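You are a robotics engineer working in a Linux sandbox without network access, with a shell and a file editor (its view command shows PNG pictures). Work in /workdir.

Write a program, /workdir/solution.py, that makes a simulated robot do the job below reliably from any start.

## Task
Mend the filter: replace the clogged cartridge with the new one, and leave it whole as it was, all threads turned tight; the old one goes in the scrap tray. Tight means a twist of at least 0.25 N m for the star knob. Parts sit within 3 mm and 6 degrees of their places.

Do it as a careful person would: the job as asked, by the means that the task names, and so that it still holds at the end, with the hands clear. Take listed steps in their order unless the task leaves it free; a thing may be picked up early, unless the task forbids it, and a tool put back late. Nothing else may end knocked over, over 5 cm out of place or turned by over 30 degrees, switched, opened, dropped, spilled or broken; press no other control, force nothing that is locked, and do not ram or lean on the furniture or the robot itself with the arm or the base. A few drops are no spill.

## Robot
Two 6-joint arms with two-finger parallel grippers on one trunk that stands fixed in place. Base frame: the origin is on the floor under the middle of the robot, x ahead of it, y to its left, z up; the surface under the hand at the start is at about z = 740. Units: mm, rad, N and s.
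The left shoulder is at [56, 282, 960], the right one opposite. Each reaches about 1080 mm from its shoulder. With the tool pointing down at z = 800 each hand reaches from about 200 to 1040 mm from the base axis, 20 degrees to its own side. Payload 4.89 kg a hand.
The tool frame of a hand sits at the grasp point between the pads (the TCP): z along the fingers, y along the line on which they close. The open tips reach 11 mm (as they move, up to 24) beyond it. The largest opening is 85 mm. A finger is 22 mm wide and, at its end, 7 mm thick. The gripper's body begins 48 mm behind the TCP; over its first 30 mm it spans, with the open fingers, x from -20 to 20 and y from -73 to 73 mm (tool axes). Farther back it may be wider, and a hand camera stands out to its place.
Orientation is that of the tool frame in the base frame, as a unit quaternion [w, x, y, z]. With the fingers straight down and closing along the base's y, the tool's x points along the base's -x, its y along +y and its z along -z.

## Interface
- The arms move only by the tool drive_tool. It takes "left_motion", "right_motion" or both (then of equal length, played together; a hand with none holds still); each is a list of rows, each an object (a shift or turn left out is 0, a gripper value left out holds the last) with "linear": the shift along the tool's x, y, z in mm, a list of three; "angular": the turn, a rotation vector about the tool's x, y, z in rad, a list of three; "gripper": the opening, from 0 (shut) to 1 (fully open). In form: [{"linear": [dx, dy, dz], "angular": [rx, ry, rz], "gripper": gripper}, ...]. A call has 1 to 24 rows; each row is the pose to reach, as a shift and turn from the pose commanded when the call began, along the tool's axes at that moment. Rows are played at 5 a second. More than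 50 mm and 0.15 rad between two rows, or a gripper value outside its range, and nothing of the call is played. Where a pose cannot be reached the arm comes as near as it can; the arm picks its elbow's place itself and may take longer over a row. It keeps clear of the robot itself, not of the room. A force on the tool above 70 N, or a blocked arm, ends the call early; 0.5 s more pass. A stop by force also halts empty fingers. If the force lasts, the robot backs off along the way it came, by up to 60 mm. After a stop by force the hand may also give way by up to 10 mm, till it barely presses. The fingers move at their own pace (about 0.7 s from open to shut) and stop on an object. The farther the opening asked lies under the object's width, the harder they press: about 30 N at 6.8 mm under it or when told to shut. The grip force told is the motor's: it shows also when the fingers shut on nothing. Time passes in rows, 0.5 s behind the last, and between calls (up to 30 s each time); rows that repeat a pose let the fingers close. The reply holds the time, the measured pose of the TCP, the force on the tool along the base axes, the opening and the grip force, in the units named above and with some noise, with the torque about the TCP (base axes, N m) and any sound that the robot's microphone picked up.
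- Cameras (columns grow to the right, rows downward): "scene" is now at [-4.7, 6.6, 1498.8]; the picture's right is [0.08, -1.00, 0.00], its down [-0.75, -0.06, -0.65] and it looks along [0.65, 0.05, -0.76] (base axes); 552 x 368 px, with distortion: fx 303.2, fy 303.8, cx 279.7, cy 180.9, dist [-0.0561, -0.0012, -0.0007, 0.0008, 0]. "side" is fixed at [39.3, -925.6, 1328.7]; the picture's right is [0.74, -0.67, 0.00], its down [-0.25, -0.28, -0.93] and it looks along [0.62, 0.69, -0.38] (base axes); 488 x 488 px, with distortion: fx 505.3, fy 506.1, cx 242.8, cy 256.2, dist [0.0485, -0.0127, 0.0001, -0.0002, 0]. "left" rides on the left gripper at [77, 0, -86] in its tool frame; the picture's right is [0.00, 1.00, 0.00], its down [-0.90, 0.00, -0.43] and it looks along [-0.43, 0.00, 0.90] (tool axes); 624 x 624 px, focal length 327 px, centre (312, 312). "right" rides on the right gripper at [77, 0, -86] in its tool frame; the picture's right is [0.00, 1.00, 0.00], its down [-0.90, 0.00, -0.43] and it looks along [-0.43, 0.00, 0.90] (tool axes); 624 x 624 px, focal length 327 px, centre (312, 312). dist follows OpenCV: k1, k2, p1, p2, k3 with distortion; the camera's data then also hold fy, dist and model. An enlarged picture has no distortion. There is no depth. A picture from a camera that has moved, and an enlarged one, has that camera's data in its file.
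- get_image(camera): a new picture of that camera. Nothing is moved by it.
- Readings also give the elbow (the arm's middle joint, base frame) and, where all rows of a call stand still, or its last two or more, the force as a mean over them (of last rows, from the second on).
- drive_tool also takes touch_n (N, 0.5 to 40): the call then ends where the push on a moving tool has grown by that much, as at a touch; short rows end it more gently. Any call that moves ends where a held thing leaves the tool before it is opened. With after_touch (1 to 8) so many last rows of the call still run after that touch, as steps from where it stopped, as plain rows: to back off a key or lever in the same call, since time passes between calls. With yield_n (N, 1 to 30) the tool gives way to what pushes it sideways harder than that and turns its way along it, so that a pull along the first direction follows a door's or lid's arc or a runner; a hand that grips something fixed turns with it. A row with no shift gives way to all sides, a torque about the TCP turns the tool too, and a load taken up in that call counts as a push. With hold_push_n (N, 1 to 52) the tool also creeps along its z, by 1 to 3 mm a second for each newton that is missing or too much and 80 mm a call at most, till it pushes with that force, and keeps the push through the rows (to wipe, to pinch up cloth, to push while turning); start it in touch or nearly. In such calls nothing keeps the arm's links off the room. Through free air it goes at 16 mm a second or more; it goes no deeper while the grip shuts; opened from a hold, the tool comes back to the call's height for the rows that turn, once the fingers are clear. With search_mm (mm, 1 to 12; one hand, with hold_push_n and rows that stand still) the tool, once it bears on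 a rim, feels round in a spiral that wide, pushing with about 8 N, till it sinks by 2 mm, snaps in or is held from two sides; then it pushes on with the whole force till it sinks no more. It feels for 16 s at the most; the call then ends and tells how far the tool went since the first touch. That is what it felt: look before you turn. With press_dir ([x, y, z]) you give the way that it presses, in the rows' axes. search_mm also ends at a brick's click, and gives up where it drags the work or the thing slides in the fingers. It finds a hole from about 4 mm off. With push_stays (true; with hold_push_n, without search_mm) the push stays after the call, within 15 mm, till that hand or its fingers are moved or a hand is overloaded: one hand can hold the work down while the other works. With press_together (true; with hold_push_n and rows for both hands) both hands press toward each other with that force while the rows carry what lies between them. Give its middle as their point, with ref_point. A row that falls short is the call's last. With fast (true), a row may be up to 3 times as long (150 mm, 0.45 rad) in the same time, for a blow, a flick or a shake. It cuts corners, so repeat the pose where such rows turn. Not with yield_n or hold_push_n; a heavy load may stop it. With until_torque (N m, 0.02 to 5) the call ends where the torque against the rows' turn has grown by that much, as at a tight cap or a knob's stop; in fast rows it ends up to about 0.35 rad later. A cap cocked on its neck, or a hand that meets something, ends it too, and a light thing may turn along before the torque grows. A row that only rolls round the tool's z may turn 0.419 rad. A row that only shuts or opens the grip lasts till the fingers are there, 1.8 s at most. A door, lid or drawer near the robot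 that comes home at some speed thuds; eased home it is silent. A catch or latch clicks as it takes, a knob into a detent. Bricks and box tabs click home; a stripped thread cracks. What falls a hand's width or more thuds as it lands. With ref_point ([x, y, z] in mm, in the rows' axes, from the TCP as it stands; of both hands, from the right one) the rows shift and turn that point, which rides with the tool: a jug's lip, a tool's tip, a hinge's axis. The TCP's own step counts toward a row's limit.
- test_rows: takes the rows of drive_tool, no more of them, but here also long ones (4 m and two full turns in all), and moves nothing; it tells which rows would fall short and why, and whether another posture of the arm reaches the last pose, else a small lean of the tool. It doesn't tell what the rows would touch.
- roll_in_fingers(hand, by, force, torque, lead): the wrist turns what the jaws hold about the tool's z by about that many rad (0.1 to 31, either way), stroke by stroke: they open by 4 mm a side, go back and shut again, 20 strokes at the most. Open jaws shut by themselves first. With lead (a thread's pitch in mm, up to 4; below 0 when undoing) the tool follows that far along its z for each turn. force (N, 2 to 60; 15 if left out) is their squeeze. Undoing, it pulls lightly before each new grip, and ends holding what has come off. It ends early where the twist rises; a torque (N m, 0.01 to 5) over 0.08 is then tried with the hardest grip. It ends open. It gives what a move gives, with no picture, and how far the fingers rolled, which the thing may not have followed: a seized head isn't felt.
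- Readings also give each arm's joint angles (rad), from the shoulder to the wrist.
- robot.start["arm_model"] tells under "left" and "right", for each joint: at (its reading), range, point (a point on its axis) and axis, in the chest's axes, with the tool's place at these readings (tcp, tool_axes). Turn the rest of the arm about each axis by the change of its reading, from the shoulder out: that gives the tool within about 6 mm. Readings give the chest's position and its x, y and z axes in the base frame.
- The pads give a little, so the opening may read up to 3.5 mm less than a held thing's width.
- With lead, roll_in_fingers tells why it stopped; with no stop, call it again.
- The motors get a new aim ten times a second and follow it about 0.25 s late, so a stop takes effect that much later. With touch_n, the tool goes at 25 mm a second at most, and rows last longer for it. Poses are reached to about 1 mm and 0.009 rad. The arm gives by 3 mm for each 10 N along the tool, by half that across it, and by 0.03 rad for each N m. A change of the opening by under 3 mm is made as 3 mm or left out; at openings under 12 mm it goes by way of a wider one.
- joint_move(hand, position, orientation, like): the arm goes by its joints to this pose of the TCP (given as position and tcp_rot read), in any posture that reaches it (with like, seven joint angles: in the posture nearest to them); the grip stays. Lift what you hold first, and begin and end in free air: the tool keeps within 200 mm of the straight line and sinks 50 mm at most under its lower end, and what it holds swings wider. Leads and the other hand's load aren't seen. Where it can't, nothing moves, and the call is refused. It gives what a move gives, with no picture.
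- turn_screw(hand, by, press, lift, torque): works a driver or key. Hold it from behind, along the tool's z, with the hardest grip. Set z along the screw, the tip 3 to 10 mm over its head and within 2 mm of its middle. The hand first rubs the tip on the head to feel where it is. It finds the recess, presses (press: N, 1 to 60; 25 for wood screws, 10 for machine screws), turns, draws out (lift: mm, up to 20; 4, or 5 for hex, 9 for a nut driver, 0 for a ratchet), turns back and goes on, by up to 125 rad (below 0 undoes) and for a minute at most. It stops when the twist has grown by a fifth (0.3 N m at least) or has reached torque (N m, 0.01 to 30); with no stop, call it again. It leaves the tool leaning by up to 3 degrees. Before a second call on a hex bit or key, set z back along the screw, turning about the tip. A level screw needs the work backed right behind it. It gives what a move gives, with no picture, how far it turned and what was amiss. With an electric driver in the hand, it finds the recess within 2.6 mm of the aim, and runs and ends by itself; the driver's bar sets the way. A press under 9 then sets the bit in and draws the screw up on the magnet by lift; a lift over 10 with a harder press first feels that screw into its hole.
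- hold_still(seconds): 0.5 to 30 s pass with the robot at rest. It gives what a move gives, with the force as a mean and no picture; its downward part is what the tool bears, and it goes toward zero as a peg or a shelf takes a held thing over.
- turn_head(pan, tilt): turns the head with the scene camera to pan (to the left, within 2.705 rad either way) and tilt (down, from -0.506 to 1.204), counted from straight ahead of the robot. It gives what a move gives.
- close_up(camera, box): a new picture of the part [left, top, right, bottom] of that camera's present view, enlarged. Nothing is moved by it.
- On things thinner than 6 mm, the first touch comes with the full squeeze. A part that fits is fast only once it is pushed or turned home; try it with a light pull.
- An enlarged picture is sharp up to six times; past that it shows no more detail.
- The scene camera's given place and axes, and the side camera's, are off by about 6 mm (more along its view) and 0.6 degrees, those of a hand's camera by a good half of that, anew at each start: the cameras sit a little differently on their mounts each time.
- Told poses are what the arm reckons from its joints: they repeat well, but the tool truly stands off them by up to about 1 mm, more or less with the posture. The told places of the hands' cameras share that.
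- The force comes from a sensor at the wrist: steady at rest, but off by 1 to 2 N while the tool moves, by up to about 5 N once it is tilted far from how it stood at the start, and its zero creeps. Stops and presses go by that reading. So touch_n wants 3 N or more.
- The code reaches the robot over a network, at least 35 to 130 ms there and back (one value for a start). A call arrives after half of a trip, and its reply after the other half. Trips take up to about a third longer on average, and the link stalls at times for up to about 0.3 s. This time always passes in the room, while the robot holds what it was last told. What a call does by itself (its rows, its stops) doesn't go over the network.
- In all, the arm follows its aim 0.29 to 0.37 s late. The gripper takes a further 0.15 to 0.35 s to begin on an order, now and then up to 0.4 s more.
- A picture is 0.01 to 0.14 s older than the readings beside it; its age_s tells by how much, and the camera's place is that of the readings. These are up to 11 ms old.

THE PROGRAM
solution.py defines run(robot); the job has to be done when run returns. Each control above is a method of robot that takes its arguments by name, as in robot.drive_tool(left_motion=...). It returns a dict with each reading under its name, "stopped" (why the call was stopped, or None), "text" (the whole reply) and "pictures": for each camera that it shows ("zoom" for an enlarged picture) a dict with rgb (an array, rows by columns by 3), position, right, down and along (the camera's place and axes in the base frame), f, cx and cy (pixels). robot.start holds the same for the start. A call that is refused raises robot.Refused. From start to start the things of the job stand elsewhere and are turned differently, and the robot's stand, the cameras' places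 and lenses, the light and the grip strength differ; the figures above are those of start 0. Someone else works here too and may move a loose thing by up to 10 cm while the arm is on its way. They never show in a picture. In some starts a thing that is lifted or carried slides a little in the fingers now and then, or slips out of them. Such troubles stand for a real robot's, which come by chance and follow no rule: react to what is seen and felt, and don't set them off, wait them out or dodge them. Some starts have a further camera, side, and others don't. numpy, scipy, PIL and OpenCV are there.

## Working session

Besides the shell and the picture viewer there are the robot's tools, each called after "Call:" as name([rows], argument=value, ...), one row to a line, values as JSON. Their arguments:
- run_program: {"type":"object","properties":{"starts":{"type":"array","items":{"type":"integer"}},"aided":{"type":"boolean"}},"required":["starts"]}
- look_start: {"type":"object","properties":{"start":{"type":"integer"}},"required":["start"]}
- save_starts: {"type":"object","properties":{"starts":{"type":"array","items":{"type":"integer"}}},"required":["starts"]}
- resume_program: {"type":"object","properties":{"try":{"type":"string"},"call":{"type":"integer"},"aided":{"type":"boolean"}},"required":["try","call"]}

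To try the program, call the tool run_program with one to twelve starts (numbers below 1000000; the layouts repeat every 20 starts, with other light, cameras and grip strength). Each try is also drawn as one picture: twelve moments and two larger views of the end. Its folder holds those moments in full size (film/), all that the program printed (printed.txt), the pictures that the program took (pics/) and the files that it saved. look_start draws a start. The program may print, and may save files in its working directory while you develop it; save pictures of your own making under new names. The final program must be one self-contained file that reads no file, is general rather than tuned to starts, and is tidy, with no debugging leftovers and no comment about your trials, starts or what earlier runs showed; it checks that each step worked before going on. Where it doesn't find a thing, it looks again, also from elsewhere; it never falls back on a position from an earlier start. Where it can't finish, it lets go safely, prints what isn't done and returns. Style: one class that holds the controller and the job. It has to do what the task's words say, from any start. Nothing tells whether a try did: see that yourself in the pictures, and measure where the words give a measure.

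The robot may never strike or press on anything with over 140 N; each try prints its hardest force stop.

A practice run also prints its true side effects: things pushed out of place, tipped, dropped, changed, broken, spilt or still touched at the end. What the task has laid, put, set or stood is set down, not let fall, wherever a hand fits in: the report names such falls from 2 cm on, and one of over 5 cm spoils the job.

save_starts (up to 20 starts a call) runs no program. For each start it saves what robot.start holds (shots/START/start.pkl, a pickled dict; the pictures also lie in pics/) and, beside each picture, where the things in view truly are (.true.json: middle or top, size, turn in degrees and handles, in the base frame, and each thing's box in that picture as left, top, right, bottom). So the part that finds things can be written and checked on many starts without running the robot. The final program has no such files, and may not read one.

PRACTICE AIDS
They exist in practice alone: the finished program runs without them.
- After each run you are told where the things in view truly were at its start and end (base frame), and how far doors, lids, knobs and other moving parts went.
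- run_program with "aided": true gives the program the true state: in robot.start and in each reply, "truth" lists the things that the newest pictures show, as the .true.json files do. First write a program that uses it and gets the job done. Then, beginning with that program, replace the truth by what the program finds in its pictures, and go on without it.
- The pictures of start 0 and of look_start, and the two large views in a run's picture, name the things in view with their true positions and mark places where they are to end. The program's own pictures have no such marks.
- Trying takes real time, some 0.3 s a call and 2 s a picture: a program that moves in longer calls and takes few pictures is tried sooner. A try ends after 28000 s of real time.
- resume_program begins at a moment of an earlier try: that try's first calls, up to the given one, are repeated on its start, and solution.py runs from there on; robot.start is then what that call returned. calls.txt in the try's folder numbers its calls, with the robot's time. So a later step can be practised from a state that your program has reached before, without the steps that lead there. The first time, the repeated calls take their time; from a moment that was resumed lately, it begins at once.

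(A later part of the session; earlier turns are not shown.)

```bash
cd /workdir; ls; ls dev runs; wc -l dev/main.py; cat dev/main.py | sed -n 1,480p
```

```text
dev
mont.py
pics
runs
shots
solution.py
start0
dev:
build.sh
core.py
debug.py
e1.py
last.sh
lib.py
main.py
shapes.py
t1.py
t2.py
t3.py
t4.py
t5.py
t6.py
t7.py
tv.py
vis0.py
x_survey.py

runs:
002_start0
003_start0
004_start0
005_start0
006_start0
007_start0
008_start0
009_start0
010_start0
011_start0
012_start100
012_start120
012_start140
012_start160
012_start20
012_start40
012_start60
012_start80
013_start100
013_start120
013_start140
013_start160
013_start180
013_start20
013_start200
013_start220
013_start240
013_start260
013_start40
013_start80
014_start280
014_start300
014_start320
014_start340
014_start360
014_start380
014_start400
014_start420
014_start440
014_start460
014_start480
014_start500
015_start0
016_start1
016_start10
016_start12
016_start13
016_start16
016_start18
016_start19
016_start2
016_start3
016_start5
016_start7
016_start9
1100 dev/main.py
"""Mends the oil filter: strips it, swaps the cartridge, builds it up again and tightens the star knob.

Lengths are in mm, angles in rad. A pose is a 4 x 4 matrix; a part's frame has its origin in the middle
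of its foot and z along its axis. A stance is a hand's (x, y, z, yaw, tilt), with the jaws closing level.
"""

from functools import lru_cache
from itertools import product
from types import SimpleNamespace as Record

import cv2
import numpy as np
from scipy.spatial.transform import Rotation

TABLE = 740.0        # nominal height of the bench
ROD_TIP = 171.0      # height of the filter's rod over the bench
TALL = 290.0         # height assumed for whatever else covers the mat
PITCH = 1.25         # of the knob's thread
TORQUE = 0.5         # N m, asked of the knob
CELL = 4.0           # of the bench map
SIDES = {'right': -1, 'left': 1}
TILTS = (0.0, 0.3, -0.3, 0.45, -0.45, 0.6, -0.6, 0.7, -0.8, -0.95, -1.1)
UP = np.array([0.0, 0.0, 1.0])
RAISE = np.array([0.0, 0.0, 1.0, 0.0, 0.0])
ANGLES = np.linspace(0, 2 * np.pi, 192, endpoint=False)
CELLS = np.stack(np.meshgrid(np.arange(100, 1400, CELL), np.arange(-1000, 1000, CELL), indexing='ij'), -1)

# Colour ranges relative to the mat: log(red / green), log(blue / green) and log brightness.
COLOURS = {
    'mat': ((-0.30, -0.10, -1.3), (0.15, 0.12, 0.5)),
    'pale': ((0.15, -0.20, -0.9), (0.45, 0.15, 2.0)),
    'dark': ((0.15, -0.30, -1.3), (0.50, 0.20, 0.15)),
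    'black': ((-0.20, -0.60, -5.0), (1.00, 0.20, -1.3)),
    'blue': ((-1.20, 0.18, -2.0), (0.20, 1.00, 1.0)),
    'red': ((0.90, -0.22, -2.0), (3.00, 0.20, 1.0)),
    'copper': ((0.45, -0.80, -2.5), (1.20, -0.15, 1.0)),
    'yellow': ((0.30, -2.00, -2.0), (0.85, -0.30, 1.0)),
}


# Geometry

def turn(vector):
    return Rotation.from_rotvec(vector).as_matrix()


def frame(position=(0, 0, 0), axes=np.eye(3)):
    pose = np.eye(4)
    pose[:3, :3], pose[:3, 3] = axes, position
    return pose


def carry(pose, points):
    return np.asarray(points, float) @ pose[:3, :3].T + pose[:3, 3]


def difference(start, end):
    """Shift and rotation vector from one pose to another, along the first one's axes."""
    step = np.linalg.inv(start) @ end
    return np.append(step[:3, 3], Rotation.from_matrix(step[:3, :3]).as_rotvec())


def apart(one, other):
    return np.linalg.norm(np.subtract(one[:2], other[:2]))


def wrap(angle):
    return (angle + np.pi) % (2 * np.pi) - np.pi


def lean(pose):
    return np.arccos(np.clip(pose[2, 2], -1, 1))


def heading(pose):
    return np.arctan2(-pose[0, 1], pose[1, 1])


def orient(yaw, tilt):
    """Tool axes: straight down at no tilt, pointing ahead along the yaw at a positive one."""
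    return turn(UP * yaw) @ turn([0, -tilt, 0]) @ np.diag([-1.0, 1.0, -1.0])


def tool_pose(stance):
    return frame(stance[:3], orient(*stance[3:]))


def upright_tilt(grasp):
    """The tilt at which a part that is held like this stands upright."""
    return np.arctan2(-grasp[0, 2], -grasp[2, 2])


def gaps(points, prisms):
    """Level distance of points from prisms, given as (x, y, half x, half y, yaw, rounding, top)."""
    x, y = points[..., :1] - prisms[:, 0], points[..., 1:2] - prisms[:, 1]
    cos, sin = np.cos(prisms[:, 4]), np.sin(prisms[:, 4])
    return np.hypot(np.maximum(abs(cos * x + sin * y) - prisms[:, 2], 0),
                    np.maximum(abs(cos * y - sin * x) - prisms[:, 3], 0)) - prisms[:, 5]


# The hand

def finger_reach(opening):
    """How far the fingertips stand beyond the TCP."""
    return np.sqrt(57.15 ** 2 - (opening / 2 - 5) ** 2) - 32.95


@lru_cache(maxsize=None)
def hand_blocks(opening):
    """Clouds of points that fill the fingers, the palm, the camera, the plug and the wrist, in the tool frame."""
    half, tip = opening / 2, finger_reach(opening)
    fingers = [(11, half + 8, tip - 10, tip), (11, half + 14, tip - 38, tip - 10), (18, 45 + opening / 3, -48, tip - 38)]
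    boxes = [((-x, x), (side * half, side * y), (back, front)) for x, y, back, front in fingers for side in (-1, 1)]
    boxes += [((-19, 19), (-73, 73), (-80, -48)), ((62, 110), (-18, 18), (-125, -76)), ((38, 62), (-8, 8), (-140, -100)),
              ((-57, -30), (-17, 17), (-124, -78)), ((-38, 38), (-45, 45), (-200, -90))]
    return [np.array(list(product(*(np.linspace(a, b, int(abs(b - a) / 10) + 2) for a, b in box)))) for box in boxes]


def hand_points(stance, opening):
    return carry(tool_pose(stance), np.vstack(hand_blocks(round(opening))))


# Shapes: stacks of rings about an axis

def star(spin=0.0):
    return 17.5 + 2.5 * np.cos(6 * (ANGLES - spin))


def slab(half_x, half_y):
    return 1 / np.maximum(abs(np.cos(ANGLES)) / half_x, abs(np.sin(ANGLES)) / half_y)


def solid(profile, marks=(), bore=0.0):
    """A shape from its (radius, height) profile; marks are further rings that show as edges."""
    radii = np.array([np.broadcast_to(r, ANGLES.shape) for r, _ in [*profile, *marks]], float)
    heights = np.array([z for _, z in [*profile, *marks]], float)
    rings = np.stack([radii * np.cos(ANGLES), radii * np.sin(ANGLES), 0 * radii + heights[:, None]], -1)
    count, height = len(profile), profile[-1][1]
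    levels = np.arange(0.125, height, 0.25)
    walls = np.stack([np.interp(levels, heights[:count], r) for r in radii[:count].T], 1)
    return Record(rings=rings, count=count, height=height, walls=walls, bore=bore,
                  radius=radii.max(), middle=UP * height / 2, size=np.hypot(radii.max(), height / 2))


def bored(profile, chamfer=1.5):
    height = profile[-1][1]
    hole = [(4.5 + chamfer, 0), (4.5, chamfer), (4.5, height - chamfer), (4.5 + chamfer, height)]
    return solid(profile, hole, 4.6 + chamfer)


def washer(radius, height, chamfer=1.5):
    return bored([(radius - 0.5, 0), (radius, 0.5), (radius, height - 0.5), (radius - 0.5, height)], chamfer)


BASE = [(slab(42, 62), 0), (slab(42, 62), 6), (slab(37, 37), 6), (slab(37, 37), 43.5), (35, 44), (35, 49.5)]
BOWL = [(30, 0), (30, 92), (26, 94), (14, 94), (14, 106)]
CARTRIDGE = bored([(23, 0), (23, 4.5), (22.3, 4.5), (22.3, 53.5), (23, 53.5), (23, 58)])
KNOB = solid([(8, 0), (8, 13.5), (star(), 13.5), (star(), 26)])
TRAY = solid([(slab(60, 75), 0), (slab(60, 75), 30)], [(slab(57, 72), 30)])


def whole_filter(spin):
    return solid(BASE + [(30, 49.5)] + [(r, z + 44) for r, z in BOWL[1:]]
                 + [(13, 150), (13, 158), (8, 158), (8, 171.5), (star(spin), 171.5), (star(spin), 184)])


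def thing(name, shape, colours, seat=0, band=(0, 0), grip=0, two_way=False):
    """Seat: height of its foot in the filter. Band, grip: where the jaws may hold it, and where best."""
    return Record(name=name, shape=shape, colours=colours, seat=seat, band=band, grip=grip, two_way=two_way,
                  width=2 * shape.radius, pose=None, last_seen=None)


def middle(part):
    return carry(part.pose, part.shape.middle)


def within(shape, points):
    radius = np.hypot(points[..., 0], points[..., 1])
    level = np.floor(points[..., 2] * 4).astype(int)
    sector = np.rint(np.arctan2(points[..., 1], points[..., 0]) / ANGLES[1]).astype(int)
    wall = shape.walls[np.clip(level, 0, len(shape.walls) - 1), sector % len(ANGLES)]
    return (level >= 0) & (level < len(shape.walls)) & (radius < 0.985 * wall - 0.1) & (radius >= shape.bore)


def skin(shape, grow=0.0):
    """Points on a shape's wall, grown or shrunk, about its middle."""
    levels = np.linspace(0, len(shape.walls) - 1, 5).astype(int)
    angles, radii = ANGLES[::16], shape.walls[levels, ::16] + grow
    heights = np.linspace(-1, 1, 5)[:, None] * (shape.height / 2 + grow) + 0 * radii
    return np.stack([radii * np.cos(angles), radii * np.sin(angles), heights], -1).reshape(-1, 3)


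def discs(part):
    """Round prisms that cover a part."""
    shape, slope = part.shape, np.sin(lean(part.pose))
    between = np.arange(0, len(shape.walls), 32) if slope > 0.1 else []
    slices = [(np.hypot(*ring[:, :2].T).max(), ring[0, 2]) for ring in shape.rings[:shape.count]]
    slices += [(shape.walls[level].max(), level / 4) for level in between]
    centres = carry(part.pose, [UP * z for _, z in slices])
    return [(x, y, 0, 0, 0, r, z + r * slope) for (x, y, z), (r, _) in zip(centres, slices)]


def outline(shape, eye):
    """Points and directions of the edges and the silhouette that an eye in the shape's frame can see."""
    rings, wall = shape.rings, shape.rings[:shape.count]
    forward = np.roll(rings, -1, 1) - rings
    points, lines = [rings[:, ::4].reshape(-1, 3)], [(forward + np.roll(forward, 1, 1))[:, ::4].reshape(-1, 3)]
    rise = np.diff(wall, axis=0)
    facing = np.sum(np.cross(forward[:shape.count - 1], rise) * (eye - wall[:-1]), -1) > 0
    for ring, sector in zip(*np.nonzero(facing != np.roll(facing, 1, 1))):
        count = int(abs(rise[ring, sector, 2]) / min(0.12 * shape.radius, 4.0))
        points.append(wall[ring, sector] + np.outer((np.arange(count) + 0.5) / max(count, 1), rise[ring, sector]))
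        lines.append(np.tile(rise[ring, sector], (count, 1)))
    points, lines = np.vstack(points), np.vstack(lines)
    rays = (eye - points) / np.linalg.norm(eye - points, axis=1, keepdims=True)
    hidden = within(shape, points[:, None] + rays[:, None] * np.geomspace(0.6, 200, 36)[:, None]).any(1)
    return points[~hidden], lines[~hidden] / np.linalg.norm(lines[~hidden], axis=1, keepdims=True)


# Pictures

def tones(rgb):
    red, green, blue = cv2.split(np.log(cv2.GaussianBlur(rgb.astype(np.float32), (0, 0), 1.0) + 6))
    return cv2.merge([red - green, blue - green, (red + green + blue) / 3])


def mat_tone(rgb):
    tone = tones(rgb).reshape(-1, 3)
    teal = (tone[:, 0] < -0.12) & (tone[:, 1] - tone[:, 0] > 0.05) & (tone[:, 2] > 3.5)
    return np.median(tone[teal], 0) if teal.any() else np.float32([-0.3, 0.0, 4.8])


def coloured(view, names):
    return np.max([cv2.inRange(view.tone, *COLOURS[name]) for name in names], 0).astype(np.float32) / 255


def project(view, points):
    local = (points - view.pose[:3, 3]) @ view.pose[:3, :3]
    return view.centre + view.focal * local[..., :2] / np.maximum(local[..., 2:], 1.0)


def sample(image, pixels, outside=0.0):
    grid = np.clip(pixels, -9, 9999).reshape(len(pixels), -1, 2).astype(np.float32) - 0.5
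    values = cv2.remap(image, grid, None, cv2.INTER_LINEAR, borderValue=[outside] * 4)
    return values.reshape(pixels.shape[:-1] + image.shape[2:])


def blot(mask, pixels, border):
    """Clears the convex hull of some pixels out of a mask."""
    hull = cv2.convexHull(np.clip(pixels, -3000, 3000).reshape(-1, 2).astype(np.int32))
    cv2.fillConvexPoly(mask, hull, 0)
    cv2.polylines(mask, [hull], True, 0, 2 * border)


def match_edges(shape, pose, view, reach):
    """For each visible edge point: across which way the picture's edge lies, how far off, and how clear it is."""
    eye, axes = view.pose[:3, 3], view.pose[:3, :3]
    points, lines = outline(shape, carry(np.linalg.inv(pose), eye))
    points, lines = carry(pose, points), lines @ pose[:3, :3].T
    pixels = project(view, points)
    along = project(view, points + 0.1 * lines) - pixels
    along /= np.linalg.norm(along, axis=1, keepdims=True) + 1e-9
    normal = along[:, ::-1] * [-1, 1]
    depth = (points - eye) @ axes[:, 2]
    span = max(reach * view.focal / max(np.median(depth), 40.0), 1.6)
    blur = max(0.7, 2 ** np.round(np.log2(span / 8)))
    if blur not in view.blurred:
        view.blurred[blur] = cv2.GaussianBlur(view.log, (0, 0), blur)
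    steps = np.linspace(-1.3, 1.3, 27) * span
    spots, image = pixels[:, None] + normal[:, None] * steps[:, None], view.blurred[blur]
    change = [np.linalg.norm(sample(image, spots + way, np.nan) - sample(image, spots - way, np.nan), axis=-1)
              for way in max(blur, 1.0) * np.array([normal, along])[:, :, None]]
    seen = np.isfinite(change[0] + change[1]).all(1) & (depth > 20)
    across, lengthwise = np.nan_to_num(change)
    strength = across ** 2 / (across ** 2 + 4 * lengthwise ** 2 + 0.06 ** 2)
    peak = (across[:, 1:-1] >= across[:, :-2]) & (across[:, 1:-1] > across[:, 2:])
    merit = peak * strength[:, 1:-1] * np.exp(-1.5 * (steps[1:-1] / span) ** 2)
    best, rows = merit.argmax(1), np.arange(len(points))
    low, top, high = (across[rows, best + i] for i in range(3))
    fraction = np.clip((high - low) / (4 * top - 2 * low - 2 * high + 1e-9), -0.5, 0.5)
    offset = (steps[best + 1] + fraction * (steps[1] - steps[0])) * depth / view.focal
    slope = np.column_stack([normal, -np.sum(normal * (pixels - view.centre), 1) / view.focal]) @ axes.T
    return points, slope, offset, merit[rows, best] * seen


def fit(shape, pose, views, spread, reach=6.0, basis=np.eye(3), camera_spread=(1e-6,) * 6):
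    """Refines a pose on the pictures' edges; the spreads tell how far it, and the camera on its mount, may be off.

    Returns the pose, the share of its edges that the pictures bear out, and the camera's correction.
    """
    anchor = frame(carry(pose, shape.middle), basis)
    state, stiffness = np.zeros(12), np.diag(np.append(spread, camera_spread) ** -2.0)
    now, mount = pose, np.eye(4)
    for width in np.repeat(np.geomspace(reach, 0.6, 5), 2):
        matrix, vector, merits = stiffness.copy(), -stiffness @ state, []
        for view in views:
            camera = view.pose @ mount
            points, slope, offset, merit = match_edges(shape, now, Record(**{**vars(view), 'pose': camera}), width)
            rows = np.hstack([slope @ basis, np.cross(points - carry(now, shape.middle), slope) @ basis,
                              -slope @ camera[:3, :3], -np.cross(points - camera[:3, 3], slope) @ camera[:3, :3]])
            weight = merit ** 2 * 100 / len(merit) / (width / 4) ** 2
            matrix += rows.T @ (rows * weight[:, None])
            vector += rows.T @ (offset * weight)
            merits.append(merit.mean())
        state += np.linalg.solve(matrix, vector)
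        now = anchor @ frame(state[:3], turn(state[3:6])) @ np.linalg.inv(anchor) @ pose
        mount = frame(state[6:9], turn(state[9:]))
    return now, np.mean(merits), mount


def cover(view, mask, points, middles):
    """For each middle, the share of the points about it that fall on a mask."""
    return sample(mask, project(view, middles[:, None] + points)).mean(1)


def best_fit(part, poses, views, spread, reach=6.0, basis=np.eye(3)):
    """The best of the fits from some first guesses, or None if its edges and colours don't tell of the part."""
    if part.shape is KNOB:
        poses = [pose @ frame(axes=turn(UP * spin)) for pose in poses for spin in (0.0, 0.35, -0.35)]
    masks, best, best_score = [coloured(view, part.colours) for view in views], None, 0.4
    for guess in poses:
        pose, edges, _ = fit(part.shape, guess, views, spread, reach, basis)
        inner, centre = skin(part.shape, -2.0) @ pose[:3, :3].T, carry(pose, [part.shape.middle])
        fill = np.mean([cover(view, mask, inner, centre) for view, mask in zip(views, masks)])
        score = edges * min(1.0, fill / 0.75) ** 2
        if score > best_score:
            best, best_score = pose, score
    return best


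def peaks(scores, points, count, distance):
    """Indices of the highest scores that lie some distance apart."""
    scores, found = scores.copy(), []
    while len(found) < count and len(scores) and scores.max() > 0:
        found.append(scores.argmax())
        scores[np.linalg.norm(points - points[found[-1]], axis=1) < distance] = 0
    return found


class FilterMender:
    """The controller and the job. A step that fails raises RuntimeError, and is then tried afresh."""

    def __init__(self, robot):
        self.robot = robot
        self.readings = dict(robot.start)
        self.hand = 'right'
        self.held, self.grasp = None, None
        self.aim = {hand: self.tool(hand) for hand in SIDES}
        self.shoulder = {hand: np.add(robot.start['chest position'], robot.start['arm_model'][hand]['point'][0])
                         for hand in SIDES}
        self.first = {camera: robot.start['pictures'][camera] for camera in ('scene', *SIDES)}
        self.tint = {camera: mat_tone(picture['rgb']) for camera, picture in self.first.items()}
        self.mount = {camera: np.eye(4) for camera in self.first}
        self.overviews = [self.view(hand, self.first[hand]) for hand in SIDES]
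        self.lens = {view.camera: np.linalg.inv(self.tool(view.camera)) @ view.told for view in self.overviews}
        self.bases = {}
        self.table = TABLE
        self.knob = thing('star knob', KNOB, ('dark', 'black'), 158, (14, 26), 22)
        self.collar = thing('sealing collar', washer(13, 8, 1.2), ('copper',), 150, (0.5, 7.5), 4, True)
        self.bowl = thing('filter bowl', bored(BOWL), ('blue',), 44, (2, 92), 80)
        self.sleeve = thing('spacer sleeve', washer(11, 19), ('pale',), 114, (0.5, 18.5), 9, True)
        self.magnet = thing('swarf magnet', washer(19, 12), ('dark', 'black'), 102, (0.5, 11.5), 6, True)
        self.old = thing('clogged cartridge', CARTRIDGE, ('pale', 'dark', 'black', 'copper'), 44, (0, 58), 44, True)
        self.new = thing('new cartridge', CARTRIDGE, ('pale', 'yellow'), 44, (0, 58), 44, True)
        self.tray = thing('scrap tray', TRAY, ('red',))
        self.stack = [self.knob, self.collar, self.bowl, self.sleeve, self.magnet]
        self.parts = [*self.stack, self.old, self.new]
        self.spoiled_spots = []
        self.chart()

    # The job

    def mend(self):
        steps = [('find the filter, the tray and the new cartridge', self.survey, ())]
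        steps += [(f'take off the {part.name}', self.bring, (part, 'bench')) for part in self.stack]
        steps += [('put the clogged cartridge in the scrap tray', self.bring, (self.old, 'tray'))]
        steps += [(f'fit the {part.name}', self.bring, (part, 'rod')) for part in [self.new, *reversed(self.stack)]]
        try:
            while steps:
                self.persist(steps[0][1], *steps[0][2])
                steps.pop(0)
            print('The filter is mended.')
        except RuntimeError as trouble:
            print(f'Stopped: {trouble}. Not done: ' + '; '.join(step[0] for step in steps) + '.')
        finally:
            self.withdraw()

    def persist(self, step, *arguments, tries=7):
        for left in reversed(range(tries)):
            try:
                return step(*arguments)
            except RuntimeError:
                if not left:
                    raise
                self.recover()

    def survey(self):
        """Measures the filter with each hand, which also calibrates its camera, and finds the loose things."""
        for spot in self.leads(self.bowl, self.bowl.seat):
            for hand in sorted(SIDES, key=lambda hand: -apart(self.shoulder[hand], spot)):
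                if hand not in self.bases:
                    self.use(hand)
                    self.measure_filter(spot)
            if len(self.bases) == len(SIDES):
                break
        else:
            raise RuntimeError('the filter cannot be made out')
        self.find(self.tray)
        self.find(self.new)

    def bring(self, part, where):
        """Takes a part to the bench, the tray or the rod; by way of the bench if it needs another grip."""
        for _ in range(4):
            goal, tilt = self.pick(part, where)
            if goal == 'rod':
                self.put_on_rod(part)
            else:
                self.set_down(part, goal, tilt)
            if not self.look(part):
                self.find(part)
            if goal == where and self.is_at(part, where):
                return
        raise RuntimeError(f'the {part.name} does not come to rest in its place')

    def is_at(self, part, where):
        if where == 'tray':
            if not self.look(self.tray):
                self.find(self.tray)
            x, y, z = carry(np.linalg.inv(self.tray.pose), middle(part))
            return abs(x) < 45 and abs(y) < 60 and z < 38
        if where == 'rod':
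            error = part.pose[:3, 3] - self.seat(part)
            return np.linalg.norm(error) < 2.5 and lean(part.pose) < 0.08
        return not self.on_rod(part)

    def recover(self):
        """Frees the hand after a failed step: what it still holds is set down on the bench."""
        part = self.held
        for _ in range(2):
            try:
                if self.held:
                    self.draw_off_rod()
                    self.set_down(part, 'bench', None)
                else:
                    self.clear()
                return
            except RuntimeError:
                continue

    def withdraw(self):
        self.recover()
        try:
            if self.held:
                self.shift(UP * (self.table - self.stance()[2]), 2.0, touch_n=5)
                self.let_go()
            self.park()
        except RuntimeError as trouble:
            print(f'The hand is not clear: {trouble}.')

    # Picking and placing

    def pick(self, part, where):
        """Takes a part up; returns where this grip can bring it, and at which tilt it is to be set down."""
        for _ in range(4):
            if part.pose is None:
                self.find(part)
            hand, stance, opening, goal, tilt = self.plan(part, where)
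            self.use(hand)
            self.open_to(opening)
            planned = middle(part)
            self.travel(stance + RAISE * max(45.0, self.rise(stance, opening, 20.0, 20.0)))
            if not self.look(part):
                self.lose(part)
            elif np.linalg.norm(middle(part) - planned) < 3.0:
                break
        else:
            raise RuntimeError(f'the {part.name} does not stay where it was seen')
        stance[:2] += (middle(part) - planned)[:2]
        self.shift((stance[:3] - self.tool()[:3, 3]) * [1, 1, 0])
        if self.shift(UP * (stance[2] - self.stance()[2]), 5.0, touch_n=8):
```

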